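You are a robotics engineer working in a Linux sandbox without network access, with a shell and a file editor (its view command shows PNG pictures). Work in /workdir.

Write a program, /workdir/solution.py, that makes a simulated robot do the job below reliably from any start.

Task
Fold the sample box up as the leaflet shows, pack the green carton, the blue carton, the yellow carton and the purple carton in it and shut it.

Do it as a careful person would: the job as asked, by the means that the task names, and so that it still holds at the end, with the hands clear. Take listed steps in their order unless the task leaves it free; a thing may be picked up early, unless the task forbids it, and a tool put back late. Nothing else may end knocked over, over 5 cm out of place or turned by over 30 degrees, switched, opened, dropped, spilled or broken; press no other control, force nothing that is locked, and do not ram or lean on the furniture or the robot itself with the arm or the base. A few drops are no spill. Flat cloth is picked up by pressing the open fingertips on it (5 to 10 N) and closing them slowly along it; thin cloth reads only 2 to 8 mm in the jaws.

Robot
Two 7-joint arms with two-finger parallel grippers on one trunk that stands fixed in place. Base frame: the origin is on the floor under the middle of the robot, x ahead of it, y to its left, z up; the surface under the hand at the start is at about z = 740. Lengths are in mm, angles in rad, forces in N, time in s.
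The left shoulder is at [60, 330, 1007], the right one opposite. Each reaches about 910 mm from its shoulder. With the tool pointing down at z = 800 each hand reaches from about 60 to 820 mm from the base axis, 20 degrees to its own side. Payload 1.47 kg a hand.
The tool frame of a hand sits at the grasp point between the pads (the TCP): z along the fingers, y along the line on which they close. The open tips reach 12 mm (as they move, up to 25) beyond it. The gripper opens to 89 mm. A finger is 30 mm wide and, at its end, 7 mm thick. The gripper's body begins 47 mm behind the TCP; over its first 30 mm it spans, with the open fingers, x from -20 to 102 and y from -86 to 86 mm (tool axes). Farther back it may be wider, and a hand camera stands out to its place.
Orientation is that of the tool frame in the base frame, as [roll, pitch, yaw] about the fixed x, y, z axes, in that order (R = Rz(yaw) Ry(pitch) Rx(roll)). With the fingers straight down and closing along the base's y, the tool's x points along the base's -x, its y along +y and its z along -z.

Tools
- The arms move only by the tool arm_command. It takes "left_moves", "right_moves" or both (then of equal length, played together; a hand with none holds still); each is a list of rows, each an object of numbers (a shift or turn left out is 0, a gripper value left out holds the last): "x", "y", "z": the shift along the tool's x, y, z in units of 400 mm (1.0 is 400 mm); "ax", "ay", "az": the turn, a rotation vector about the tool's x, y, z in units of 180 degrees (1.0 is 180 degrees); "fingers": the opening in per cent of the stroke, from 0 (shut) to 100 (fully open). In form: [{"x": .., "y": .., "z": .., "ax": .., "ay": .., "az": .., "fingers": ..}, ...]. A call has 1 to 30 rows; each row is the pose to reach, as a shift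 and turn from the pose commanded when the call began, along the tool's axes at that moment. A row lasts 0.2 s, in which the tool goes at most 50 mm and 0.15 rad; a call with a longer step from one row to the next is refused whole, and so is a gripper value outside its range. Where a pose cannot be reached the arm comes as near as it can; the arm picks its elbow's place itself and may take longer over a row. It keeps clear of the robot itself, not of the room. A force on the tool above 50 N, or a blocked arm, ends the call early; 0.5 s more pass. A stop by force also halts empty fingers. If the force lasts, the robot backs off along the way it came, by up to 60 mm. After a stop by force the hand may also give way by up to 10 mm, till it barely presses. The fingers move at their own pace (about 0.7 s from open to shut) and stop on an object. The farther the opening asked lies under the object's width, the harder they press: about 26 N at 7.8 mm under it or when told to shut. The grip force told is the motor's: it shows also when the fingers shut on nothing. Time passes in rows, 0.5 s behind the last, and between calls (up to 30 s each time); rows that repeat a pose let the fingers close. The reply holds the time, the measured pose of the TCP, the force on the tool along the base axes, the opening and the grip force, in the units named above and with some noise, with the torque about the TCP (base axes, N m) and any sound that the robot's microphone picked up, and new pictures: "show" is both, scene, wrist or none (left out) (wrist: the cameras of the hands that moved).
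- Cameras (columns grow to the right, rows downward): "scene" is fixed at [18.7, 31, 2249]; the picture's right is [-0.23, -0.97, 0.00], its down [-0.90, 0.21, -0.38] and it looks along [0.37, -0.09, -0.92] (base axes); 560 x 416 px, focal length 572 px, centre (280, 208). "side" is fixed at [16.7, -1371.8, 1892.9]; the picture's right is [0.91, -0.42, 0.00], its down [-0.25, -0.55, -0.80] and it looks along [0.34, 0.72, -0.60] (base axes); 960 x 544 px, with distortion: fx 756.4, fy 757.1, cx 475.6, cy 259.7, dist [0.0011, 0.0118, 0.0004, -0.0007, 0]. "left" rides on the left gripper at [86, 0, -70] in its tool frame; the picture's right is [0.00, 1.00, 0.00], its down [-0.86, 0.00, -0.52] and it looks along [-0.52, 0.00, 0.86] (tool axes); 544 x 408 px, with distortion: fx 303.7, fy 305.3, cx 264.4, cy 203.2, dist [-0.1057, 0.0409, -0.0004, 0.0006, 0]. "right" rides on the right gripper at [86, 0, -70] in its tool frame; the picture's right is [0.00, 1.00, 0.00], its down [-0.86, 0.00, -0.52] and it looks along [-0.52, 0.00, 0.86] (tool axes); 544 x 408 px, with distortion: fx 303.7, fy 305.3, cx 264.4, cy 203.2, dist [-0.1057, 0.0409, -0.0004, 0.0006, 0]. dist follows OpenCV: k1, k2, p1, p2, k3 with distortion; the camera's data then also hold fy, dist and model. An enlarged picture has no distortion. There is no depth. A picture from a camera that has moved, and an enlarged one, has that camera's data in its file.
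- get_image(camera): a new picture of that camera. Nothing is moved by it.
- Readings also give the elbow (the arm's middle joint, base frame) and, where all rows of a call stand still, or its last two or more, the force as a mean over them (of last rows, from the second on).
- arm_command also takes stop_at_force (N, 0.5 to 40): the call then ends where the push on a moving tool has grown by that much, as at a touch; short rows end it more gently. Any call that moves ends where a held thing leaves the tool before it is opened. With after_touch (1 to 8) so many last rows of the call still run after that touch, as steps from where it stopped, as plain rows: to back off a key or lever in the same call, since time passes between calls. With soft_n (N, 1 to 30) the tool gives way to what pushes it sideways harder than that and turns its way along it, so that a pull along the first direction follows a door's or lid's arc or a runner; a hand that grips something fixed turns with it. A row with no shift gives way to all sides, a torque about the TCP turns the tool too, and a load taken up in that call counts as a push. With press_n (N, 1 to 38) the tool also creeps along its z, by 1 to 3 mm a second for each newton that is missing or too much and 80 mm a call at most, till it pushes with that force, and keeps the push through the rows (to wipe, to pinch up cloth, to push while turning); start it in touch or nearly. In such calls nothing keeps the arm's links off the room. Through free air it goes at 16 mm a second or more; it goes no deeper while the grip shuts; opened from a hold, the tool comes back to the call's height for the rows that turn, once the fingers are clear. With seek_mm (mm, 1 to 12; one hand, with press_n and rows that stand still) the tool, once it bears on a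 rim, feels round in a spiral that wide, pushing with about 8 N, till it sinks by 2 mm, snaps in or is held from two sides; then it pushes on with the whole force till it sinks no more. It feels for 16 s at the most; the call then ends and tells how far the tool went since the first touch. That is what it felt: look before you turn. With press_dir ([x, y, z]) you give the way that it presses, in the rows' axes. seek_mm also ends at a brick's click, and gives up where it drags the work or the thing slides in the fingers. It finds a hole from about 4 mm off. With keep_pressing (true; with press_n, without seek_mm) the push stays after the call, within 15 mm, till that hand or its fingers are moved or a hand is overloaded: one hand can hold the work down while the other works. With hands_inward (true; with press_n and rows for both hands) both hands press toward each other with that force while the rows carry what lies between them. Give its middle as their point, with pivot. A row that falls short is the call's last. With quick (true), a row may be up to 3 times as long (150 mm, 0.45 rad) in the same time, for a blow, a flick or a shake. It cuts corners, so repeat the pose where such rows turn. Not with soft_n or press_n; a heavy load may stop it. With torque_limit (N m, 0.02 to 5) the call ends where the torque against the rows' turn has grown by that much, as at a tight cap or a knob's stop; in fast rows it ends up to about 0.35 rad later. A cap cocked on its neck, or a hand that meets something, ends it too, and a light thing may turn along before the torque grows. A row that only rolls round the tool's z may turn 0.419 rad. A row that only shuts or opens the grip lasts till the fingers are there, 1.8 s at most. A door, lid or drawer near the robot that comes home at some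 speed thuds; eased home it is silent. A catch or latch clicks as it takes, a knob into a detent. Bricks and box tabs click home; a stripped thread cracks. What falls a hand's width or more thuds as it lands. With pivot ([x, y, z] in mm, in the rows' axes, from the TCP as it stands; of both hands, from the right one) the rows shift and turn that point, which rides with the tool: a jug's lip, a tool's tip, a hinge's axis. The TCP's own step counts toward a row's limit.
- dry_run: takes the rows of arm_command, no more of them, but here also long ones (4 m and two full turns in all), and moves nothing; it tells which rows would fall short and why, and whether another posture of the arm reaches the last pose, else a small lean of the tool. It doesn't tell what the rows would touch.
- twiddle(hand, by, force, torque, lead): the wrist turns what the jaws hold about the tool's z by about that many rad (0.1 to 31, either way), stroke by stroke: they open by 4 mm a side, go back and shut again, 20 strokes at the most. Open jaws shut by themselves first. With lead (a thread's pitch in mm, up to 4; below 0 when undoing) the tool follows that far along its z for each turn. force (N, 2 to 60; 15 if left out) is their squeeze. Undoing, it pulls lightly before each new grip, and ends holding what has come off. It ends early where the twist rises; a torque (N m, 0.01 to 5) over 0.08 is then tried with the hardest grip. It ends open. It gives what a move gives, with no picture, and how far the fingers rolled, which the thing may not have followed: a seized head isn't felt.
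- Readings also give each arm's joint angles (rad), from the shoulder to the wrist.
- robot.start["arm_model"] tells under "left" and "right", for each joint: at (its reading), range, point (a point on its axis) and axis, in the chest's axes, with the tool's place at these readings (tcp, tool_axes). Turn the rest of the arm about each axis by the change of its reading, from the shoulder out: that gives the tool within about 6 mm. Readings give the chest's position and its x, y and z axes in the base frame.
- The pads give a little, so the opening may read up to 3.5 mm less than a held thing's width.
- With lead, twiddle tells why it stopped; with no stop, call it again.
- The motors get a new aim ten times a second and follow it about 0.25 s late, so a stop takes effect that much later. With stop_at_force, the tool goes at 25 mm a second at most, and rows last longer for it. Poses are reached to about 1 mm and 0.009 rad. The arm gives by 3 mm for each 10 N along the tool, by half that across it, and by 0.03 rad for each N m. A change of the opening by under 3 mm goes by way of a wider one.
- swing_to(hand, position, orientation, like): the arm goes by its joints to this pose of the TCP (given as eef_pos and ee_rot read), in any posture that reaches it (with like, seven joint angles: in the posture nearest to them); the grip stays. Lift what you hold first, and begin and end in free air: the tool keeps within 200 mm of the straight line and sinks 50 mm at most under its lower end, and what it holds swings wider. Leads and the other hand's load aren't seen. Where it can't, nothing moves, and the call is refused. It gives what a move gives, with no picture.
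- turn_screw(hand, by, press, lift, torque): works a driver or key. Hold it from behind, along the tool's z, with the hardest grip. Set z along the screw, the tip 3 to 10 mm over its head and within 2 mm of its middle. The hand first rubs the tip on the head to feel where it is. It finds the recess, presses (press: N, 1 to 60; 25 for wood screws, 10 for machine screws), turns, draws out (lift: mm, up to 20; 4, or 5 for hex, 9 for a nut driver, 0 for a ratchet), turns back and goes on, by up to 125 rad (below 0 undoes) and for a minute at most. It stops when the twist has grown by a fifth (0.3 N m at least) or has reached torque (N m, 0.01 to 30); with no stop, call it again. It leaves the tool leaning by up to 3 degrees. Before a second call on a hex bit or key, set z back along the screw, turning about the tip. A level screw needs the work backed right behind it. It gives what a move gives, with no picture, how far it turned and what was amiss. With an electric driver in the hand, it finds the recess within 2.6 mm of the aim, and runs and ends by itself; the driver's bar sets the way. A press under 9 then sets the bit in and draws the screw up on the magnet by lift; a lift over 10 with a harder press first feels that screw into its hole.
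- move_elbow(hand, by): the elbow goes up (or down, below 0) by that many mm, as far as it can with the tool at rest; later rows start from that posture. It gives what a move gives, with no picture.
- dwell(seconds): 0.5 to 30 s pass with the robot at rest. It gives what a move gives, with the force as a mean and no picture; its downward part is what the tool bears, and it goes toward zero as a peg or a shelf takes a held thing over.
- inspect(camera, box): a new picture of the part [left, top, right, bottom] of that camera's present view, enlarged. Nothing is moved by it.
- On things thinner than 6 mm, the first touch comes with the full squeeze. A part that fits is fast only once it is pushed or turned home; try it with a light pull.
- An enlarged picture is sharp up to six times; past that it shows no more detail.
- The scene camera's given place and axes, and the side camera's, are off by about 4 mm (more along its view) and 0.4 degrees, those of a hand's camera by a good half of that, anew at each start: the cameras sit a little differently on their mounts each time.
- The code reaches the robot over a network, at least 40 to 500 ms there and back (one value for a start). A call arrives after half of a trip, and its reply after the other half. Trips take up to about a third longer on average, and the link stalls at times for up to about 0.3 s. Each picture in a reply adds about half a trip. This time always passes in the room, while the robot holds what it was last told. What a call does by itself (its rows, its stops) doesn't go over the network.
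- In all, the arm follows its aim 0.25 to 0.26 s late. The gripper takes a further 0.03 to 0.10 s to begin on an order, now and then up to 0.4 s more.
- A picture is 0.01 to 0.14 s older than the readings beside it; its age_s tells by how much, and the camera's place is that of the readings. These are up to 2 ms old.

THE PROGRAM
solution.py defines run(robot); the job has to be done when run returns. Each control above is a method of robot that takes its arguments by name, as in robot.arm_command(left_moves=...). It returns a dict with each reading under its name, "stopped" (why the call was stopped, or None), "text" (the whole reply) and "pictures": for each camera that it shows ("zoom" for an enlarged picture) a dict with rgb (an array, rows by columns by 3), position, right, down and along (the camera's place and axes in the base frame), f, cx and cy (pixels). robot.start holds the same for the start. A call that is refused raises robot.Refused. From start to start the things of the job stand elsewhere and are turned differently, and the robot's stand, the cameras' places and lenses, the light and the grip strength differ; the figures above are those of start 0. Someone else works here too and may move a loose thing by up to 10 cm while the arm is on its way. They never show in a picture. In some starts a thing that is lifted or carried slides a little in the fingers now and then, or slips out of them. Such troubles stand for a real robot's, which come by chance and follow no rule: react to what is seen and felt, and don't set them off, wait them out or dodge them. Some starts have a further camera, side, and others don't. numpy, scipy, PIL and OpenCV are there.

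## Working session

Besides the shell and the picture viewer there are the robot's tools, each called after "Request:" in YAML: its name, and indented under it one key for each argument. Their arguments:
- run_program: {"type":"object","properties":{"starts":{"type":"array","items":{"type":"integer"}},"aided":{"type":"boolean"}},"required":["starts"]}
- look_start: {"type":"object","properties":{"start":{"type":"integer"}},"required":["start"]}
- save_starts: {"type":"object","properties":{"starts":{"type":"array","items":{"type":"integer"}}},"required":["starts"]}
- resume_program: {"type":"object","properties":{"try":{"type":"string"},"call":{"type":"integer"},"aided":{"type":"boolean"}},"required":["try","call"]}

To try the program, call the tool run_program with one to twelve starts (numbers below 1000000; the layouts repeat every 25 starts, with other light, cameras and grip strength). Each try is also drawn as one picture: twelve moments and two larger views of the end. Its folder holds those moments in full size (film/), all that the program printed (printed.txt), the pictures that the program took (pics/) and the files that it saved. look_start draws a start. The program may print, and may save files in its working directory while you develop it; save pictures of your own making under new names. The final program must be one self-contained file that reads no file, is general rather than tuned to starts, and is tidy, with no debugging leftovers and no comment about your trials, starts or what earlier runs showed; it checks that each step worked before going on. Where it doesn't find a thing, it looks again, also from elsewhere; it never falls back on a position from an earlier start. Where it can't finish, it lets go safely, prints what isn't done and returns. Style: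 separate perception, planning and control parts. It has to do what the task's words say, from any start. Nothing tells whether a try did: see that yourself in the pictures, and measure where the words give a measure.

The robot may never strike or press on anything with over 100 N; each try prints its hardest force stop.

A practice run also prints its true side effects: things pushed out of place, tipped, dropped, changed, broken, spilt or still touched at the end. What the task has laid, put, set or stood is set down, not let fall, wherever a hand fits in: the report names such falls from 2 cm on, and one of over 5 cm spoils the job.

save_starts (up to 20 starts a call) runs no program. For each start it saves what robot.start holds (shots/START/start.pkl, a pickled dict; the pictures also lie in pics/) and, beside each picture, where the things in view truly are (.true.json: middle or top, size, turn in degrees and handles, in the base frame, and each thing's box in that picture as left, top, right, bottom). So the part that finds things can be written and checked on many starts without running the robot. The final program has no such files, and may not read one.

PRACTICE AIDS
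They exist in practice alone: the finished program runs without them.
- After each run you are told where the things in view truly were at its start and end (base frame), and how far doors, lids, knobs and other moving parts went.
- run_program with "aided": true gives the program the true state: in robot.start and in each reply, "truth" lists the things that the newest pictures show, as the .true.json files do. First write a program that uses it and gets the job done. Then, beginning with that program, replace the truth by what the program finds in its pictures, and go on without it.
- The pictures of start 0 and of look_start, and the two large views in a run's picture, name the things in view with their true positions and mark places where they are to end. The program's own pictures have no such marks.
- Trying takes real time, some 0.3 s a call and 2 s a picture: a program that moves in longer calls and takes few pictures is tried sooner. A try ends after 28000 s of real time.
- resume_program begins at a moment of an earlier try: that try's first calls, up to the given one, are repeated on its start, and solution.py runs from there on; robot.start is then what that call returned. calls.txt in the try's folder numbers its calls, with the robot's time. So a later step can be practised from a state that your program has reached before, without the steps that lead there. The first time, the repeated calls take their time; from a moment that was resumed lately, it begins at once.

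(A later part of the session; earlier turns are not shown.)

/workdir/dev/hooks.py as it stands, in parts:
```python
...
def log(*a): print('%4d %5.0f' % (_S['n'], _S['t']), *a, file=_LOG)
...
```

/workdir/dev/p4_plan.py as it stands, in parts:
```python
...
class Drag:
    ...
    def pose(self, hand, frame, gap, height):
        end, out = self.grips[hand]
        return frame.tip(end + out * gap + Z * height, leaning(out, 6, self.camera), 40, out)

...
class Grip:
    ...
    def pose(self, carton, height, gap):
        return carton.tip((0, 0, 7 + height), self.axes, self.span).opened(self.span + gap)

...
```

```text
truly, at the end (base frame, mm): sample box middle [404.0, -21.0, 741.0], turned -93.0 degrees; green carton middle [434.0, 24.0, 753.0], turned -2.0 degrees; sample box inside top [405.0, -21.0, 743.0], turned -93.0 degrees; blue carton middle [386.0, 25.0, 753.0], turned -2.0 degrees; yellow carton middle [430.0, -69.0, 753.0], turned -3.0 degrees; purple carton middle [385.0, -67.0, 753.0], turned -2.0 degrees; blue plug middle [501.0, -444.0, 746.0], turned 177.0 degrees; black plug middle [464.0, -432.0, 746.0], turned 177.0 degrees; yellow plug middle [538.0, -456.0, 746.0], turned 177.0 degrees; green plug middle [427.0, -432.0, 746.0], turned 177.0 degrees; red plug middle [390.0, -456.0, 746.0], turned 177.0 degrees; white plug middle [353.0, -444.0, 746.0], turned 177.0 degrees; sample box right back ear middle [455.0, -109.0, 758.0], turned to 90.0 degrees (shut 90.0, open 0.0); sample box right lid wing middle [404.0, -122.0, 763.0], turned to 94.5 degrees (shut 90.0, open 0.0); sample box right side middle [399.0, -127.0, 759.0], turned to 91.2 degrees (shut 90.0, open 0.0); sample box left lid wing middle [413.0, 81.0, 763.0], turned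 to 90.0 degrees (shut 90.0, open 0.0)
truly, parts that move: sample box left back ear turns from 90 (shut) to 0 (open) degrees: 0 at the start, -77.6 to 170.2 on the way, 90.3 at the end; sample box left lid wing turns from 90 (shut) to 0 (open) degrees: 0 at the start, 0 to 158.7 on the way, 90 at the end; sample box left side turns from 90 (shut) to 0 (open) degrees: 0 at the start, 0 to 160 on the way, 91.2 at the end; sample box left front ear turns from 90 (shut) to 0 (open) degrees: 0 at the start, -77.6 to 170 on the way, 89.4 at the end; sample box back wall turns from 90 (shut) to 0 (open) degrees: -0 at the start, -0 to 90.7 on the way, 86.4 at the end; sample box lid turns from 90 (shut) to 0 (open) degrees: -0 at the start, -0.1 to 94.5 on the way, 94.5 at the end; sample box right front ear turns from 90 (shut) to 0 (open) degrees: 0 at the start, -76.5 to 170.6 on the way, 89.4 at the end; sample box lid flap turns from 90 (shut) to 0 (open) degrees: 0 at the start, -10.5 to 113.5 on the way, 84.6 at the end
retry fold_front  1 t 315.3
The box is folded, packed and shut.

start 9: the program ran to its end; ended at 787 s after 332 calls; force stops 1, the hardest at 65 N; side effects: none; picture: runs/046_start9/film.png
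truly, at the start (base frame, mm): sample box middle [533.0, -64.0, 742.0], turned -6.0 degrees; green carton middle [462.0, 305.0, 750.0], turned -125.0 degrees; sample box inside top [533.0, -63.0, 743.0], turned -6.0 degrees; blue carton middle [299.0, 86.0, 750.0], turned 61.0 degrees; yellow carton middle [401.0, -208.0, 750.0], turned 83.0 degrees; purple carton middle [510.0, -222.0, 750.0], turned -107.0 degrees; sample box lid flap middle [557.0, 150.0, 742.0], turned to -0.0 degrees (shut 90.0, open 0.0); sample box left lid wing middle [436.0, 98.0, 742.0], turned to 0.0 degrees (shut 90.0, open 0.0); sample box lid middle [549.0, 83.0, 742.0], turned to 0.0 degrees (shut 90.0, open 0.0); sample box left front ear middle [401.0, -127.0, 742.0], turned to -0.0 degrees (shut 90.0, open 0.0); sample box inner wall middle [519.0, -181.0, 742.0], turned to 0.0 degrees (shut 90.0, open 0.0); sample box wall top middle [522.0, -161.0, 742.0], turned to 0.0 degrees (shut 90.0, open 0.0); sample box left back ear middle [418.0, 25.0, 742.0], turned to 0.0 degrees (shut 90.0, open 0.0); sample box back wall middle [541.0, 12.0, 742.0], turned to -0.0 degrees (shut 90.0, open 0.0); sample box front wall middle [524.0, -140.0, 742.0], turned to -0.0 degrees (shut 90.0, open 0.0); sample box right lid wing middle [663.0, 72.0, 742.0], turned to 0.0 degrees (shut 90.0, open 0.0)
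truly, at the end (base frame, mm): sample box middle [365.0, -22.0, 741.0], turned -92.0 degrees; green carton middle [391.0, 25.0, 753.0], turned 178.0 degrees; sample box inside top [366.0, -22.0, 743.0], turned -92.0 degrees; blue carton middle [346.0, 23.0, 753.0], turned -2.0 degrees; yellow carton middle [390.0, -73.0, 753.0], turned -2.0 degrees; purple carton middle [347.0, -68.0, 753.0], turned 179.0 degrees; blue plug middle [451.0, -494.0, 746.0], turned 177.0 degrees; yellow plug middle [488.0, -506.0, 746.0], turned 177.0 degrees; black plug middle [414.0, -482.0, 746.0], turned 177.0 degrees; green plug middle [377.0, -482.0, 746.0], turned 177.0 degrees; sample box right back ear middle [417.0, -110.0, 759.0], turned to 90.6 degrees (shut 90.0, open 0.0); sample box right lid wing middle [366.0, -124.0, 764.0], turned to 91.2 degrees (shut 90.0, open 0.0); sample box right side middle [361.0, -129.0, 759.0], turned to 90.2 degrees (shut 90.0, open 0.0); red plug middle [340.0, -506.0, 746.0], turned 177.0 degrees; white plug middle [303.0, -494.0, 746.0], turned 177.0 degrees; sample box left back ear middle [423.0, 62.0, 758.0], turned to 89.2 degrees (shut 90.0, open 0.0)
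truly, parts that move: sample box lid flap turns from 90 (shut) to 0 (open) degrees: -0 at the start, -4.6 to 110.5 on the way, 85.1 at the end; sample box left lid wing turns from 90 (shut) to 0 (open) degrees: 0 at the start, 0 to 162.6 on the way, 95.1 at the end; sample box lid turns from 90 (shut) to 0 (open) degrees: 0 at the start, -0.1 to 93.8 on the way, 93.8 at the end; sample box left front ear turns from 90 (shut) to 0 (open) degrees: -0 at the start, -78.2 to 171 on the way, 89.4 at the end; sample box inner wall turns from 90 (shut) to 0 (open) degrees: 0 at the start, -0.2 to 110.7 on the way, 85.3 at the end; sample box wall top turns from 90 (shut) to 0 (open) degrees: 0 at the start, 0 to 98.6 on the way, 93.5 at the end; sample box left back ear turns from 90 (shut) to 0 (open) degrees: 0 at the start, -78.2 to 169.8 on the way, 89.2 at the end; sample box back wall turns from 90 (shut) to 0 (open) degrees: -0 at the start, -0 to 90.9 on the way, 86.4 at the end
 setback stopped in row 7 (right hand): the force on the tool passed its limit at 65 N (the readings are from after the stop); the commanded pose is now the measured one
retry fold_front  1 t 363.6
The box is folded, packed and shut.

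start 10: the program ran to its end; ended at 534 s after 211 calls; force stops 0; side effects: none; picture: runs/046_start10/film.png
truly, at the start (base frame, mm): sample box middle [545.0, -47.0, 742.0], turned -74.0 degrees; green carton middle [560.0, 207.0, 750.0], turned 161.0 degrees; sample box inside top [546.0, -46.0, 743.0], turned -74.0 degrees; blue carton middle [579.0, 323.0, 750.0], turned 61.0 degrees; yellow carton middle [533.0, -317.0, 750.0], turned -98.0 degrees; purple carton middle [627.0, -213.0, 750.0], turned 114.0 degrees; sample box right front ear middle [506.0, -187.0, 742.0], turned to -0.0 degrees (shut 90.0, open 0.0); sample box inner wall middle [432.0, -80.0, 742.0], turned to 0.0 degrees (shut 90.0, open 0.0); sample box wall top middle [451.0, -74.0, 742.0], turned to 0.0 degrees (shut 90.0, open 0.0); sample box front wall middle [471.0, -68.0, 742.0], turned to -0.0 degrees (shut 90.0, open 0.0); sample box right side middle [580.0, -166.0, 742.0], turned to -0.0 degrees (shut 90.0, open 0.0); sample box left side middle [510.0, 72.0, 742.0], turned to -0.0 degrees (shut 90.0, open 0.0); sample box left front ear middle [436.0, 50.0, 742.0], turned to -0.0 degrees (shut 90.0, open 0.0); sample box right back ear middle [653.0, -144.0, 742.0], turned to 0.0 degrees (shut 90.0, open 0.0); sample box left back ear middle [583.0, 94.0, 742.0], turned to 0.0 degrees (shut 90.0, open 0.0); sample box back wall middle [618.0, -25.0, 742.0], turned to -0.0 degrees (shut 90.0, open 0.0)
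truly, at the end (base frame, mm): sample box middle [444.0, -15.0, 741.0], turned -92.0 degrees; green carton middle [475.0, 29.0, 753.0], turned -2.0 degrees; sample box inside top [446.0, -15.0, 743.0], turned -92.0 degrees; blue carton middle [579.0, 323.0, 750.0], turned 61.0 degrees; yellow carton middle [533.0, -317.0, 750.0], turned -98.0 degrees; purple carton middle [640.0, -251.0, 750.0], turned 90.0 degrees; black plug middle [514.0, -482.0, 746.0], turned 177.0 degrees; green plug middle [477.0, -482.0, 746.0], turned 177.0 degrees; blue plug middle [551.0, -494.0, 746.0], turned 177.0 degrees; sample box right lid wing middle [578.0, -122.0, 786.0], turned to 89.6 degrees (shut 90.0, open 0.0); yellow plug middle [588.0, -506.0, 746.0], turned 177.0 degrees; red plug middle [440.0, -506.0, 746.0], turned 177.0 degrees; white plug middle [403.0, -494.0, 746.0], turned 177.0 degrees; sample box right side middle [440.0, -121.0, 759.0], turned to 91.2 degrees (shut 90.0, open 0.0); sample box right back ear middle [496.0, -103.0, 758.0], turned to 91.3 degrees (shut 90.0, open 0.0); sample box left lid wing middle [586.0, 81.0, 786.0], turned to 93.5 degrees (shut 90.0, open 0.0)
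truly, parts that move: sample box right front ear turns from 90 (shut) to 0 (open) degrees: -0 at the start, -75.7 to 170.9 on the way, 89.4 at the end; sample box inner wall turns from 90 (shut) to 0 (open) degrees: 0 at the start, 0 to 110.8 on the way, 85.7 at the end; sample box wall top turns from 90 (shut) to 0 (open) degrees: 0 at the start, 0 to 98.8 on the way, 93.1 at the end; sample box front wall turns from 90 (shut) to 0 (open) degrees: -0 at the start, -0 to 92 on the way, 89.1 at the end; sample box right side turns from 90 (shut) to 0 (open) degrees: -0 at the start, -0 to 159.4 on the way, 91.2 at the end; sample box left side turns from 90 (shut) to 0 (open) degrees: -0 at the start, -0 to 160 on the way, 91.7 at the end; sample box left front ear turns from 90 (shut) to 0 (open) degrees: -0 at the start, -77.4 to 172 on the way, 89.4 at the end; sample box right back ear turns from 90 (shut) to 0 (open) degrees: 0 at the start, -75.7 to 172 on the way, 91.3 at the end
retry pack green 1 t 527.9
 setback there is no way to put a carton aside
Could not pack the green carton: there is no way to put a carton aside.
Not done: pack the green carton; pack the blue carton; pack the yellow carton; pack the purple carton; shut the lid.

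start 11: the program ran to its end; ended at 345 s after 148 calls; force stops 0; side effects: none; picture: runs/046_start11/film.png
truly, at the start (base frame, mm): sample box middle [469.0, 33.0, 741.0], turned -87.0 degrees; green carton middle [609.0, 268.0, 750.0], turned 91.0 degrees; sample box inside top [471.0, 33.0, 743.0], turned -87.0 degrees; blue carton middle [501.0, 304.0, 750.0], turned -3.0 degrees; yellow carton middle [682.0, -224.0, 750.0], turned -24.0 degrees; purple carton middle [582.0, -298.0, 750.0], turned -108.0 degrees; sample box left side middle [463.0, 157.0, 741.0], turned to 0.0 degrees (shut 90.0, open 0.0); sample box left front ear middle [387.0, 153.0, 741.0], turned to 0.0 degrees (shut 90.0, open 0.0); sample box left back ear middle [539.0, 160.0, 741.0], turned to 0.0 degrees (shut 90.0, open 0.0); sample box front wall middle [392.0, 29.0, 741.0], turned to -0.0 degrees (shut 90.0, open 0.0); sample box wall top middle [372.0, 28.0, 741.0], turned to -0.0 degrees (shut 90.0, open 0.0); red plug middle [390.0, -506.0, 746.0], turned 177.0 degrees; sample box inner wall middle [351.0, 27.0, 741.0], turned to 0.0 degrees (shut 90.0, open 0.0); blue plug middle [501.0, -494.0, 746.0], turned 177.0 degrees; yellow plug middle [538.0, -506.0, 746.0], turned 177.0 degrees; black plug middle [464.0, -482.0, 746.0], turned 177.0 degrees
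truly, at the end (base frame, mm): sample box middle [412.0, -20.0, 741.0], turned -89.0 degrees; green carton middle [609.0, 268.0, 750.0], turned 91.0 degrees; sample box inside top [413.0, -20.0, 743.0], turned -89.0 degrees; blue carton middle [501.0, 304.0, 750.0], turned -3.0 degrees; yellow carton middle [682.0, -224.0, 750.0], turned -24.0 degrees; purple carton middle [582.0, -298.0, 750.0], turned -108.0 degrees; black plug middle [464.0, -482.0, 746.0], turned 177.0 degrees; blue plug middle [501.0, -494.0, 746.0], turned 177.0 degrees; yellow plug middle [538.0, -506.0, 746.0], turned 177.0 degrees; green plug middle [427.0, -482.0, 746.0], turned 177.0 degrees; sample box right lid wing middle [564.0, -131.0, 742.0], turned to 0.0 degrees (shut 90.0, open 0.0); sample box right side middle [414.0, -125.0, 759.0], turned to 92.6 degrees (shut 90.0, open 0.0); red plug middle [390.0, -506.0, 746.0], turned 177.0 degrees; sample box right back ear middle [468.0, -104.0, 758.0], turned to 93.0 degrees (shut 90.0, open 0.0); sample box left lid wing middle [560.0, 98.0, 742.0], turned to 0.1 degrees (shut 90.0, open 0.0); white plug middle [353.0, -494.0, 746.0], turned 177.0 degrees
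truly, parts that move: sample box left side turns from 90 (shut) to 0 (open) degrees: 0 at the start, 0 to 159.2 on the way, 91.9 at the end; sample box left front ear turns from 90 (shut) to 0 (open) degrees: 0 at the start, -75.1 to 170.3 on the way, 89.9 at the end; sample box left back ear turns from 90 (shut) to 0 (open) degrees: 0 at the start, -75.1 to 170 on the way, 89.9 at the end; sample box front wall turns from 90 (shut) to 0 (open) degrees: -0 at the start, -0 to 91.9 on the way, 34 at the end; sample box wall top turns from 90 (shut) to 0 (open) degrees: -0 at the start, -0 to 98.4 on the way, 33.7 at the end; sample box inner wall turns from 90 (shut) to 0 (open) degrees: 0 at the start, -0.1 to 111.9 on the way, 45.4 at the end; sample box right front ear turns from 90 (shut) to 0 (open) degrees: 0 at the start, -77 to 172 on the way, 90.1 at the end; sample box right side turns from 90 (shut) to 0 (open) degrees: 0 at the start, 0 to 159.8 on the way, 92.6 at the end
retry fold_front  1 t 270.8
retry fold_front  2 t 300.1
Could not roll the front wall into its slots: it was not seen to work.
Not done: roll the front wall into its slots; fold the back wall up; fold the flap; fold the right wing; fold the left wing; pack the green carton; pack the blue carton; pack the yellow carton; pack the purple carton; shut the lid.
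```

```bash
cd /workdir
cat > dev/lg.sh <<'EOF'
# usage: lg.sh run 'from' 'to'   prints a part of the log, shortened
awk -v a="$2" -v b="${3:-zzzz}" '$0~a{p=1} p&&$0~b&&!($0~a){exit} p' /workdir/runs/$1/log.txt | sed 's/ q \[[^]]*\]//g; s/ n [0-9]* sh/ sh/; s/ st 0.0[0-9]* db.....//; s/; the commanded pose.*//; s/  */ /g; s/\[ /[/g' | cut -c1-${W:-190}
EOF
sh dev/lg.sh 046_start1 'STEP fold_front  0' 'STEP fold_front  2'; echo; sh dev/lg.sh 046_start11 'STEP fold_front  0' 'STEP fold_front  2'
```

```text
 102 233 STEP fold_front 0
 103 238 . raise_front/travel (l F [-0.4 -2.2 21.8]) R tip [44.6 -114.5 19.9] F [0.2 -0.5 0.5] w 55.2
 104 240 . fold_front/raise_front (l F [-0.8 -1.8 22.9]) R tip [46.2 -106.8 -1.2] F [-0. -4.4 0.1] w 56.6
 105 247 . fold_front/raise_front (l F [-1.1 3.1 21.3]) R tip [44.7 1.8 38.5] F [1.7 -3.4 8. ] w 57.2
 106 248 . fold_front/raise_front (l F [-1.1 3.9 20.2]) R tip [44.7 1.8 38.4] F [0.5 -3.8 6.7] w 57.2
 107 250 . fold_front/raise_front (l F [-1.6 3.3 21.3]) R tip [45.6 -62.2 98.4] F [-0.6 0.2 -0.9] w 55.6
 108 254 . sight/travel (l F [-0.9 2.4 20.6]) R tip [64.4 8.8 244.4] F [0.4 0.4 0.4] w 88.9
 109 254 SEE ok at 459 -24 -87.4 moved [5.9 0.3 1.3] err [2.1 0.4 1. ] sh 0.62 fw=50/49 wt=31/41 iw=10/2 ls=95/89
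 110 256 . fold_front/bear L tip [-38.1 20.3 3.3] F [-1.4 0.7 36.7] w 0.0
 111 260 . roll_front/travel (l F [-1.4 -1. 36.9]) R tip [51. -122.4 49.3] F [-0. -0.4 0.8] w 49.8
 112 267 . fold_front/roll_front (l F [-0.4 0.4 35.8]) R tip [49.2 -48.8 15.5] F [0.9 3.6 5.7] w 39.0
 113 268 . fold_front/roll_front (l F [-2.4 -0.7 36.2]) R tip [49.3 -53.8 15.6] F [1.1 2.4 10.7] w 24.3
 114 269 . fold_front/roll_front (l F [-1.2 0.5 34.8]) R tip [49.2 -56.4 16.1] F [1.6 2.4 10.3] w 19.1
 115 270 . fold_front/roll_front (l F [-1.4 0.7 35.3]) R tip [49.1 -59.6 16.7] F [0.1 5.5 9.2] w 13.2
 116 272 . fold_front/roll_front (l F [-1.9 1. 34.8]) R tip [49.4 -57.5 15.5] F [3.6 -8.7 17.1] w 9.6
 117 274 . fold_front/roll_front (l F [-1.5 1. 36.1]) R tip [49.4 -55.4 70.5] F [1.1 -0.2 0.5] w 22.4
 118 275 . seat_front/travel (l F [-0.6 0.4 35.9]) R tip [50. -53.2 46.4] F [0.4 -0.4 0.2] w 0.1
 119 277 . fold_front/seat_front (l F [-1.4 1.2 35.1]) R tip [49.6 -52.3 36.9] F [7. -6.4 27. ] w 0.1
 120 279 . fold_front/seat_front (l F [-1.6 -0.1 34.5]) R tip [50.3 -54.3 50.1] F [-0.5 0. 0.6] w 0.1
 121 280 . seat_front/travel (l F [-1.5 0.1 35.6]) R tip [50.2 -54.4 46.4] F [-0. -0.2 -0.5] w 0.1
 122 283 . fold_front/seat_front (l F [-0.7 1. 34.6]) R tip [49.6 -51.7 36.8] F [7.1 -6.1 28.2] w 0.1
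 123 284 . fold_front/seat_front (l F [-1.3 0.4 36.1]) R tip [49.6 -53.8 49.5] F [0.1 0.4 -0.3] w 0.1
 124 288 . sight/travel (l F [-1.7 0.5 36.2]) R tip [63.1 6. 245.5] F [-0.2 0.2 1.2] w 89.0
 125 288 SEE ok at 458 -22 -88.1 moved [-1. 2.3 -0.8] err [0.4 -0.6 0.3] sh 0.90 fw=55/51 iw=12/60
 125 288 NOT DONE fold_front 
 125 288 STEP fold_front 1
 126 290 . retire/release L tip [-36. 16.7 15.4] F [-0.2 0.4 0.3] w 0.0
 127 293 . align/retire L tip [-350.7 73.5 186.4] F [-0.5 -0.2 -0.2] w 88.9 R tip [309.6 52.1 188.2] F [0.5 0.5 -0.1] w 89.0
 128 297 . retire/swing swing_to R tip [310. 52.1 188.2] F [1.6 -0.4 0.2] w 89.0
 129 300 . slide/travel L tip [-101. 10.6 9.5] F [-0.1 -0.5 0.8] w 40.0 R tip [99.1 10.4 10.6] F [-0.4 0.7 -0.5] w 40.0
 130 302 . align/slide L tip [-86.4 10.5 2.6] F [-7.9 -1.9 3.8] w 42.0 R tip [87.6 10.3 2.6] F [7.1 -2.7 4.1] w 41.7
 131 304 . align/slide L tip [-88.5 3.4 2.8] F [-7.7 -0.1 3.2] w 42.0 R tip [85. -3. 2.4] F [8.1 0.4 2.2] w 41.7
 132 305 . align/slide L tip [-99. 3.1 2.8] F [-0.5 -0.9 0. ] w 39.8 R tip [97.1 -4. 3.7] F [0.1 0.6 -0.7] w 40.1
 133 307 . sight/retire L tip [-351.1 71.8 187.6] F [-0.1 0.2 -0.1] w 88.8
 134 310 . sight/travel R tip [65.6 12.6 245.4] F [-0.4 0.4 -0.5] w 88.5
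 135 310 SEE ok at 445 -20 -89.7 moved [-2.4 -0.5 0.3] err [0.1 -0.5 0.3] sh 0.65 fw=55/51 iw=12/60 rs=98/91
 136 312 . hold_floor/retire R tip [310.1 73. 187.6] F [0. 0.9 -0.1] w 88.5
 137 315 . retire/swing swing_to R tip [309.4 72.8 187.7] F [-0.3 -1. -0.8] w 88.5
 138 319 . hold/travel L tip [-35.6 21. 13. ] F [0.4 -0.1 0.3] w 0.0
 139 321 . hold_floor/hold L tip [-34.1 20.4 3.2] F [-2.1 -2.3 16.3] w 0.0
 140 322 . hold/bear L tip [-34.1 20.4 3. ] F [-2.7 -3. 25.1] w 0.0
 141 325 . sight/travel (l F [-1.5 -3.5 23.7]) R tip [65.3 12.8 245. ] F [-0.1 0. 0.7] w 88.5
 142 325 SEE ok at 445 -21 -89.5 moved [-0.2 -0.8 0.2] err [0.7 -0.8 0.3] sh 0.66 fw=55/51 iw=12/60
 143 326 . fold_front/bear L tip [-34.8 20.9 2.8] F [-3.9 -6. 36.5] w 0.0
 144 330 . roll_front/travel (l F [-2.5 -4.7 36. ]) R tip [51.2 -121.7 51.6] F [0.1 -0.1 -0.5] w 50.2
 145 337 . fold_front/roll_front (l F [-2.2 -3.1 35.9]) R tip [48.4 -55.6 10.4] F [-0.1 -3.2 3.2] w 39.4
 146 338 . fold_front/roll_front (l F [-2.7 -3.6 36. ]) R tip [48.3 -60.3 9.6] F [1. -3.3 3.5] w 36.6
 147 339 . fold_front/roll_front (l F [-1.5 -3.7 35.8]) R tip [48.2 -61.7 8.9] F [-2.5 1.7 0.8] w 36.6
 148 340 . fold_front/roll_front (l F [-2.5 -4. 35.7]) R tip [48.3 -63.5 8.5] F [-4.4 7. -6.1] w 36.2
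 149 342 . fold_front/roll_front (l F [-1.7 -4.1 36.3]) R tip [48.4 -66.7 18.2] F [2.6 2.2 15.7] w 17.8
 150 343 . fold_front/roll_front (l F [-1.5 -3.5 36.3]) R tip [47.7 -67.3 19.5] F [0.5 5.3 13.3] w 10.5
 151 344 . fold_front/roll_front (l F [-1.1 -2.8 33.9]) R tip [47.8 -57.9 19. ] F [4.1 -11.7 27.9] w 3.3
 152 346 . fold_front/roll_front (l F [-2.1 -2.7 35.4]) R tip [50.6 -57.2 68.7] F [1. -1.2 -0.7] w 22.0
 153 348 . seat_front/travel (l F [-0.5 -2.7 35.8]) R tip [49.2 -54.7 46.9] F [-0.5 0.3 3.6] w 0.0
 154 350 . fold_front/seat_front (l F [-1.5 -2.8 35.8]) R tip [49.4 -52.2 25.7] F [-0.8 0.8 4.9] w 0.0
 155 351 . fold_front/seat_front (l F [-1.7 -2.8 35.4]) R tip [51.1 -53.7 48.9] F [1.5 -0.2 1.3] w 0.0
 156 353 . seat_front/travel (l F [-0.4 -1.9 35.2]) R tip [50.5 -54.4 44.8] F [0.3 -0.1 -0.3] w 0.0
 157 355 . fold_front/seat_front (l F [-1.9 -3.1 35. ]) R tip [50.2 -53.6 24.8] F [-1.5 1. 0.7] w 0.0
 158 356 . fold_front/seat_front (l F [-1.1 -2.1 35.2]) R tip [50.7 -54. 49.6] F [-0.6 0.4 -0.4] w 0.0
 159 360 . sight/travel (l F [-1.1 -4.4 34.9]) R tip [65.7 12.6 245.4] F [-0.1 -0.1 -0.3] w 88.9
 160 360 SEE UNSURE at 443 -30 -86.8 moved [-2.3 -8.4 2.8] err [6.1 -4.1 3.2] sh 0.41 fw=49/35 wt=40/31 iw=10/35 ls=95/90
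 161 362 . sight/travel (l F [-1.4 -2.5 34.5]) R tip [117.6 -38.3 279.7] F [-0.5 0.2 -0.3] w 88.9
 162 362 SEE ok at 447 -23 -89.2 moved [2. -1.9 0.4] err [1.6 0.2 0.8] sh 0.51 fw=51/35 iw=8/35 ls=95/90
 162 362 NOT DONE fold_front 

 86 211 STEP fold_front 0
 87 216 . raise_front/travel (l F [-0.8 -2.7 24. ]) R tip [44.6 -117.2 19.2] F [0. 0.5 0.1] w 56.0
 88 218 . fold_front/raise_front (l F [-0.8 -1.9 24.3]) R tip [46.6 -105.8 -0.6] F [-0.5 -5.8 0. ] w 57.1
 89 225 . fold_front/raise_front (l F [-0.2 2.8 21.6]) R tip [45.2 3.5 38.7] F [0.6 -3.1 6. ] w 57.2
 90 226 . fold_front/raise_front (l F [-0.7 3. 21.8]) R tip [45.2 3.5 38.7] F [0.4 -3.1 5.4] w 57.2
 91 228 . fold_front/raise_front (l F [-0.4 2.8 22.8]) R tip [48.2 -61.5 99.1] F [0.1 0.2 -0.9] w 56.1
 92 232 . sight/travel (l F [0. 2.4 22.7]) R tip [66.9 22.7 247.5] F [1.1 -0.2 0.9] w 89.1
 93 232 SEE ok at 414 -23 -87.9 moved [3.9 0.2 1.3] err [2.1 -1.2 0.6] sh 0.64 fw=48/50 wt=39/41 iw=10/2
 94 234 . fold_front/bear L tip [-37.9 22. 3. ] F [-1.3 -0.3 36.4] w 0.1
 95 239 . roll_front/travel (l F [-1.9 0.3 36.5]) R tip [50. -123. 48.2] F [-0.4 0.2 -0.2] w 49.7
 96 245 . fold_front/roll_front (l F [-2.2 -0.4 36.6]) R tip [47.1 -49.8 13.3] F [0.6 1.5 6.3] w 38.3
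 97 246 . fold_front/roll_front (l F [-2.8 0.2 36.4]) R tip [46.9 -58. 13.9] F [0.8 -5.7 14.3] w 14.2
 98 248 . fold_front/roll_front (l F [-1.8 -0.5 36.4]) R tip [47. -58. 13.9] F [1. 0.9 9.7] w 14.0
 99 249 . fold_front/roll_front (l F [-2.1 -0.7 37.1]) R tip [47. -58.1 13.9] F [0. 9.5 3.5] w 14.0
 100 250 . fold_front/roll_front (l F [-1.5 -3.8 37.6]) R tip [46.9 -60.4 14. ] F [-2. 13.7 -1. ] w 14.0
 101 251 . fold_front/roll_front (l F [-0.5 -5.6 39.7]) R tip [46.7 -62.9 13.9] F [-3.2 15.4 -4.5] w 14.0
 102 253 . fold_front/roll_front (l F [-0.9 -7.6 40.3]) R tip [47.1 -66.1 14.1] F [-5.1 16. -9.3] w 14.0
 103 254 . fold_front/roll_front (l F [-0.6 -4. 37.2]) R tip [48.1 -59.6 13. ] F [3.4 -10.7 13.2] w 9.7
 104 256 . fold_front/roll_front (l F [0.8 -3.9 38.5]) R tip [49.9 -54.8 69.9] F [-0.3 -0.2 0.3] w 21.5
 105 258 . seat_front/travel (l F [-1.6 -4.5 38. ]) R tip [49.8 -53.8 46.3] F [-0.1 0.7 -0.1] w 0.0
 106 260 . fold_front/seat_front (l F [0.3 -3.2 37.7]) R tip [49. -51.5 36.6] F [9. -7.9 33.4] w 0.0
 107 262 . fold_front/seat_front (l F [-0.2 -2.8 38.9]) R tip [50.7 -54.4 50.3] F [0.4 -0.5 -0.1] w 0.0
 108 264 . seat_front/travel (l F [0.8 -3.8 37. ]) R tip [49.6 -54.2 45.7] F [-0.1 -0.1 0.4] w 0.0
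 109 266 . fold_front/seat_front (l F [0.1 -3.2 37. ]) R tip [50.6 -52. 36.5] F [9.4 -8.6 34.3] w 0.0
 110 267 . fold_front/seat_front (l F [0.1 -3.8 38.9]) R tip [51.2 -54.2 50. ] F [0.5 0.3 0.8] w 0.0
 111 271 . sight/travel (l F [-0. -3.3 36.5]) R tip [65.4 19.1 246.6] F [0.7 0.9 -0.2] w 88.4
 112 271 SEE ok at 412 -23 -89.0 moved [-2.2 0.5 -1.1] err [0.7 -0.4 -0. ] sh 0.94 fw=56/52 iw=12/65
 112 271 NOT DONE fold_front 
 112 271 STEP fold_front 1
 113 273 . fold_front/bear L tip [-35.9 21.3 3. ] F [-0.3 -3.5 38.4] w 0.1
 114 277 . roll_front/travel (l F [-0.1 -3. 37.2]) R tip [50.4 -121.1 48.8] F [0. 0.1 -1.1] w 49.5
 115 284 . fold_front/roll_front (l F [-0.2 -2.4 36.9]) R tip [49.2 -53.8 12.4] F [0.1 -1.7 3.5] w 39.5
 116 285 . fold_front/roll_front (l F [0.4 -2.5 36.7]) R tip [49.1 -57.9 11.8] F [1.7 -1.3 3. ] w 37.1
 117 286 . fold_front/roll_front (l F [0.2 -2.4 36.8]) R tip [49.1 -58.1 11.8] F [-1.4 6.2 0.6] w 37.1
 118 287 . fold_front/roll_front (l F [-0.2 -4.3 37.6]) R tip [48.8 -59.6 11.8] F [-3.2 10.2 -5.7] w 36.6
 119 288 . fold_front/roll_front (l F [-0.4 -6. 39.6]) R tip [48.5 -62.9 12.5] F [-4.4 12.5 -6.7] w 37.4
 120 290 . fold_front/roll_front (l F [-0.1 -7.3 40.1]) R tip [48.4 -65.5 14.2] F [-5.9 13.9 -7.6] w 37.4
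 121 291 . fold_front/roll_front (l F [0.7 -6.9 39.3]) R tip [48.3 -69. 16.7] F [-2.5 10. -0.9] w 37.4
 122 292 . fold_front/roll_front (l F [0.3 0.2 35.4]) R tip [49.5 -62.5 16.5] F [3.5 -16.7 20.5] w 37.4
 123 294 . fold_front/roll_front (l F [-0. -0.6 2.3]) R tip [50.8 -54.3 46.9] F [1.1 0.2 0.2] w 22.0
 123 294 ! stopped in row 5 (right hand): the held thing left the tool
 124 295 . fold_front/roll_front L tip [-35.8 22.8 3.1] F [-0.4 -2.6 40.3] w 0.1
 125 296 . fold_front/roll_front (l F [-0.5 -2.6 41.2]) R tip [50. -58.6 68.3] F [0.1 -0.1 -0.1] w 22.0
 126 300 . sight/travel (l F [0.7 -3.4 41.1]) R tip [65.4 18.4 244.8] F [-0.1 -0.2 0. ] w 88.8
 127 300 SEE ok at 412 -23 -88.6 moved [0.8 -0. 0.4] err [0.6 -1.5 0.1] sh 0.94 fw=55/50 wt=48/43 iw=12/55
 127 300 NOT DONE fold_front 
```

```bash
cd /workdir; sh dev/lg.sh 046_start8 'STEP fold_front  0' 'STEP fold_back'; echo; sh dev/lg.sh 046_start9 'STEP fold_front  0' 'STEP fold_front  1'; echo; sh dev/lg.sh 046_start3 'STEP fold_front  0' 'STEP fold_back'
```

```text
 112 261 STEP fold_front 0
 113 266 . raise_front/travel (l F [-2. -3.2 23.4]) R tip [47.4 -116. 17.8] F [0.5 0. -0.3] w 55.9
 114 268 . fold_front/raise_front (l F [-0.8 -1.9 22.8]) R tip [45.2 -106.7 0.1] F [0.2 -5.3 1.4] w 57.3
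 115 275 . fold_front/raise_front (l F [-0.9 3.1 21.4]) R tip [43.2 1.8 38.7] F [0.2 -3.4 5.6] w 56.7
 116 276 . fold_front/raise_front (l F [-1.5 2.9 21.7]) R tip [43.3 1.8 38.8] F [-0.2 -3.3 5.8] w 57.3
 117 278 . fold_front/raise_front (l F [-1. 3.1 21.8]) R tip [45. -62.1 100.9] F [1. 0.4 -0.3] w 56.2
 118 282 . sight/travel (l F [-0.8 2.7 22.1]) R tip [65.7 23.3 246. ] F [0.1 0.1 0.4] w 88.8
 119 282 SEE ok at 417 -23 -88.5 moved [4.6 -0.4 1.6] err [0.6 0.7 0.4] sh 0.62 fw=46/49 wt=37/40 iw=10/2 ls=95/89
 120 284 . fold_front/bear L tip [-37. 20.6 3. ] F [-2.5 0.9 34.8] w 0.0
 121 288 . roll_front/travel (l F [-1.9 -0.3 34.7]) R tip [49.9 -123.8 49.3] F [0.5 0.5 0.4] w 49.8
 122 295 . fold_front/roll_front (l F [-2.3 0.9 35.4]) R tip [49.2 -50.8 14.1] F [3. 3.1 6.6] w 38.9
 123 296 . fold_front/roll_front (l F [-3. 0.8 33.6]) R tip [49. -55.5 14.4] F [6.3 -2.6 15.6] w 20.6
 124 298 . fold_front/roll_front (l F [-2.4 0.7 35.1]) R tip [48.8 -59.2 14.9] F [2.6 -0.4 10.6] w 13.9
 125 299 . fold_front/roll_front (l F [-2. 0.5 34.6]) R tip [48.8 -56.6 13.4] F [2.2 -5.3 12.4] w 9.3
 126 301 . fold_front/roll_front (l F [-2.3 -0.3 35.4]) R tip [51. -55.4 70.3] F [0.9 0.5 -0.6] w 22.2
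 127 303 . seat_front/travel (l F [-1.3 0.9 35.6]) R tip [50.3 -53.2 47. ] F [-0.5 -0.5 -0.2] w 0.0
 128 305 . fold_front/seat_front (l F [-2.4 1.4 35. ]) R tip [49.8 -51.7 36.8] F [9.9 -8.7 35.7] w 0.0
 129 306 . fold_front/seat_front (l F [-1.8 0.2 35.1]) R tip [49.5 -54.2 50.5] F [0.4 -0.2 -1.4] w 0.0
 130 308 . seat_front/travel (l F [-1.5 1.7 33.9]) R tip [50.5 -54.6 46.1] F [0.2 1. 0.5] w 0.0
 131 310 . fold_front/seat_front (l F [-1.9 1.4 34.5]) R tip [50. -51.8 36.7] F [10.8 -9. 35.7] w 0.0
 132 312 . fold_front/seat_front (l F [-2.1 -0.1 34.8]) R tip [48.6 -53.3 49.8] F [-0.9 -0.4 0.3] w 0.0
 133 315 . sight/travel (l F [-1.7 0.8 35.2]) R tip [64.1 18.9 246.4] F [-0.3 1. 0.3] w 88.8
 134 315 SEE ok at 416 -23 -88.7 moved [-0.3 0.4 -0.1] err [0.2 0.4 0.3] sh 0.89 fw=56/51 iw=12/61
 134 315 NOT DONE fold_front 
 134 315 STEP fold_front 1
 135 317 . fold_front/bear L tip [-36.6 20.9 3. ] F [-1.5 0.7 37.3] w 0.0
 136 322 . roll_front/travel (l F [-2. 1.6 36.2]) R tip [50.7 -123.1 50.7] F [0.6 0.1 -0.9] w 49.6
 137 328 . fold_front/roll_front (l F [-1.9 2.4 35.7]) R tip [49.3 -58.8 18.3] F [5.6 -22.2 26.9] w 48.8
 138 329 . fold_front/roll_front (l F [-0.8 2.6 35.2]) R tip [49.3 -58.5 18. ] F [4.7 -14.7 23.1] w 48.8
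 139 331 . fold_front/roll_front (l F [-1.6 1.4 36. ]) R tip [49.1 -59.1 18. ] F [2.9 -7.3 18.6] w 48.5
 140 332 . fold_front/roll_front (l F [-2.2 1.5 35.8]) R tip [49.1 -60.8 17.8] F [4.7 -1.5 14.7] w 45.8
 141 334 . fold_front/roll_front (l F [-1.2 2. 36. ]) R tip [49.1 -62.1 18.2] F [1.1 3.1 11.1] w 43.7
 142 335 . fold_front/roll_front (l F [-0.9 1.6 36.7]) R tip [49.1 -64.5 18.1] F [2.1 5.3 9.3] w 41.2
 143 336 . fold_front/roll_front (l F [-0.9 1.8 36.7]) R tip [49. -65.6 17.7] F [0.5 9.6 3.9] w 40.0
 144 338 . fold_front/roll_front (l F [-2. -0.2 3. ]) R tip [50.2 -54.7 10.5] F [0. 1.1 0.7] w 32.4
 144 338 ! heard: click, click
 144 338 ! stopped in row 5 (right hand): the held thing left the tool
 145 339 . fold_front/roll_front L tip [-37.2 22.9 3.2] F [-7. 3.4 36.6] w 0.0
 146 340 . fold_front/roll_front (l F [-6.4 4.7 37.5]) R tip [49.4 -55.3 10.1] F [1.9 2.6 3.6] w 32.4
 147 341 . fold_front/roll_front (l F [-0.1 -1.7 4.7]) R tip [48.2 -55.5 22.8] F [0.7 1.1 0.2] w 32.4
 147 341 ! stopped in row 4 (right hand): the held thing left the tool
 148 343 . fold_front/roll_front L tip [-36. 22.4 3. ] F [-0.9 1.2 38.5] w 0.0
 149 344 . fold_front/roll_front (l F [-1.3 1.8 38.2]) R tip [50.7 -57. 69.4] F [0.4 -0.9 -0.1] w 32.4
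 150 348 . sight/travel (l F [-0.9 2.2 38.8]) R tip [64.4 18.7 245.7] F [-0.3 0. 0.1] w 88.7
 151 348 SEE ok at 419 -24 -88.2 moved [2.6 -1.2 0.5] err [0.3 1. 0.2] sh 0.92 fw=89/89 wt=92/80 iw=86/98

 130 308 STEP fold_front 0
 131 313 . raise_front/travel (l F [-2.9 -0.6 25.8]) R tip [43.9 -120.6 18.8] F [0.4 -0.2 -0.4] w 56.1
 132 316 . fold_front/raise_front (l F [-2.1 -0.5 26.1]) R tip [45.9 -106.1 -0.9] F [2.1 -8.1 2.2] w 58.0
 133 322 . fold_front/raise_front (l F [-2.1 3.3 23.3]) R tip [44.8 3.7 37.9] F [-1.2 -3.7 5.9] w 57.0
 134 323 . fold_front/raise_front (l F [-2.1 4.4 22.2]) R tip [44.9 3.6 37.8] F [-0.5 -3.2 5.6] w 57.0
 135 326 . fold_front/raise_front (l F [-1.3 3.2 22.8]) R tip [45.6 -60.7 99.9] F [0.2 -0.2 0.8] w 55.9
 136 330 . sight/travel (l F [-1.7 3.8 23.5]) R tip [65.9 33.2 245.7] F [0.7 -0. 0.1] w 88.7
 137 330 SEE ok at 378 -22 -87.1 moved [4.8 -0.4 1.8] err [1.4 0.3 0.8] sh 0.84 fw=49/50 wt=38/42 iw=10/2 lbe=91/96
 138 332 . fold_front/bear L tip [-35.3 21.6 3. ] F [-4.2 2.2 39.9] w 0.0
 139 336 . roll_front/travel (l F [-4.6 1.1 40.5]) R tip [52.2 -120.7 49.8] F [-0.1 -0.6 0.5] w 50.0
 140 343 . fold_front/roll_front (l F [-2.5 1.2 39.3]) R tip [48.6 -50.7 13.7] F [0.2 3.2 4.9] w 39.0
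 141 344 . fold_front/roll_front (l F [-4.5 0.5 39.2]) R tip [48.8 -52.8 13.9] F [0.8 4.3 10.8] w 26.9
 142 346 . fold_front/roll_front (l F [-3.8 1.5 39.4]) R tip [48.9 -54.3 14.2] F [-0.7 10.2 3.2] w 25.3
 143 347 . fold_front/roll_front (l F [-4.2 -0.5 40.7]) R tip [48.5 -60.1 15.2] F [2.5 7.6 9. ] w 13.8
 144 348 . fold_front/roll_front (l F [-2.5 0.4 39.1]) R tip [48.4 -58. 13.5] F [3.2 -6. 16.3] w 9.6
 145 350 . fold_front/roll_front (l F [-2.8 0. 39.2]) R tip [48.6 -57.5 70.9] F [-0.6 0. -0.8] w 22.3
 146 352 . seat_front/travel (l F [-3.9 -0.9 40.6]) R tip [49.2 -55.4 47.3] F [0.4 -0.1 -0.6] w 0.0
 147 354 . fold_front/seat_front (l F [-1.7 -0.4 4.6]) R tip [48.3 -51.7 37.6] F [2.5 0.2 6.6] w 0.0
 147 354 ! heard: click, click
 147 354 ! stopped in row 7 (right hand): the force on the tool passed its limit at 65 N (the readings are from after the stop)
 147 354 SETBACK stopped in row 7 (right hand): the force on the tool passed its limit at 65 N (the readings are from after the stop)
 148 356 . back_off/release L tip [-38. 17.1 12.9] F [-0. -0.2 0.2] w 0.0 (r F [1.2 -0.7 5.9])
 149 358 . back_off L tip [-37.6 17. 12.2] F [0.8 -0.6 -0.1] w 11.8 R tip [48.1 -50.9 38. ] F [-0.3 1. 2.1] w 11.3
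 150 360 . back_off L tip [-35.9 16.8 89.4] F [-0.8 1. 0.9] w 11.8 R tip [48.3 -52.4 89.4] F [0.9 0.2 0.5] w 12.1
 151 364 . back_off/retire L tip [-345.8 161. 187.9] F [-0.5 -0.2 -0.4] w 88.4 R tip [313.9 124.9 184. ] F [-0.4 -0.7 0.1] w 88.6

 100 233 STEP fold_front 0
 101 238 . raise_front/travel (l F [-1.7 -2.8 22.5]) R tip [45.1 -117. 19.3] F [0.9 0.4 0.5] w 55.6
 102 241 . fold_front/raise_front (l F [-1. -2.3 22.7]) R tip [45.3 -105.1 -0.4] F [0.9 -3.9 0.5] w 56.3
 103 247 . fold_front/raise_front (l F [-1. 2. 21.2]) R tip [45.2 2.9 39. ] F [1.5 -3.7 6. ] w 57.1
 104 248 . fold_front/raise_front (l F [0.1 3. 20.5]) R tip [45.2 2.9 38.8] F [0.3 -3.9 6.1] w 57.1
 105 251 . fold_front/raise_front (l F [-0.2 1.7 20.8]) R tip [45.2 -62.1 100.1] F [-0.1 0.1 -0.5] w 55.6
 106 254 . sight/travel (l F [-1. 1.3 21.1]) R tip [65.9 21.9 245.5] F [-0.2 0.6 -0.2] w 88.5
 107 254 SEE ok at 414 -24 -87.3 moved [5.8 -0.1 1.2] err [3.6 -0.7 1. ] sh 0.55 fw=47/49 wt=33/40 iw=10/2 ls=94/89
 108 256 . fold_front/bear L tip [-38.6 20.7 2.9] F [-2.1 -0. 35.9] w 0.0
 109 262 . roll_front/travel (l F [-0.8 0.2 35.2]) R tip [50.8 -122.4 50.6] F [0.4 -0.2 -0.1] w 49.4
 110 268 . fold_front/roll_front (l F [0.6 0.6 35.2]) R tip [49. -48.1 13.8] F [0.6 3.5 6.2] w 38.8
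 111 269 . fold_front/roll_front (l F [-0.6 0.6 35.7]) R tip [48.8 -51.8 14.6] F [-0.5 3.1 10.7] w 26.0
 112 271 . fold_front/roll_front (l F [-0.9 0.3 35.4]) R tip [49.1 -53.4 15. ] F [-0.5 5.9 9. ] w 22.4
 113 272 . fold_front/roll_front (l F [-0.4 -1.3 36.2]) R tip [48.9 -58.5 15.9] F [-0.2 7.2 6.6] w 13.2
 114 274 . fold_front/roll_front (l F [-0.2 1.1 34.9]) R tip [48.9 -56.2 14. ] F [0.7 -6.2 13.9] w 9.7
 115 275 . fold_front/roll_front (l F [0.1 0.3 35.4]) R tip [50.4 -57.2 70.5] F [-0.4 0.1 0.7] w 22.3
 116 277 . seat_front/travel (l F [-1.3 -0.4 36.4]) R tip [49.5 -54.9 46.5] F [0. 0.5 -0.1] w 0.3
 117 279 . fold_front/seat_front (l F [-0.8 0.7 34.6]) R tip [49.8 -52.2 37. ] F [7.9 -9.4 31.1] w 0.3
 117 279 ! heard: click, click
 118 281 . fold_front/seat_front (l F [-1.3 -0.7 35.4]) R tip [50.9 -54. 49.1] F [-0.2 0.6 -1.4] w 0.3
 119 284 . sight/travel (l F [-0.1 0.5 35. ]) R tip [65.7 19.3 246.2] F [-0.5 0.5 0.1] w 88.7
 120 284 SEE ok at 414 -21 -88.3 moved [-0.7 2.7 -0.9] err [1.6 -1.3 0.1] sh 0.92 fw=90/89
```

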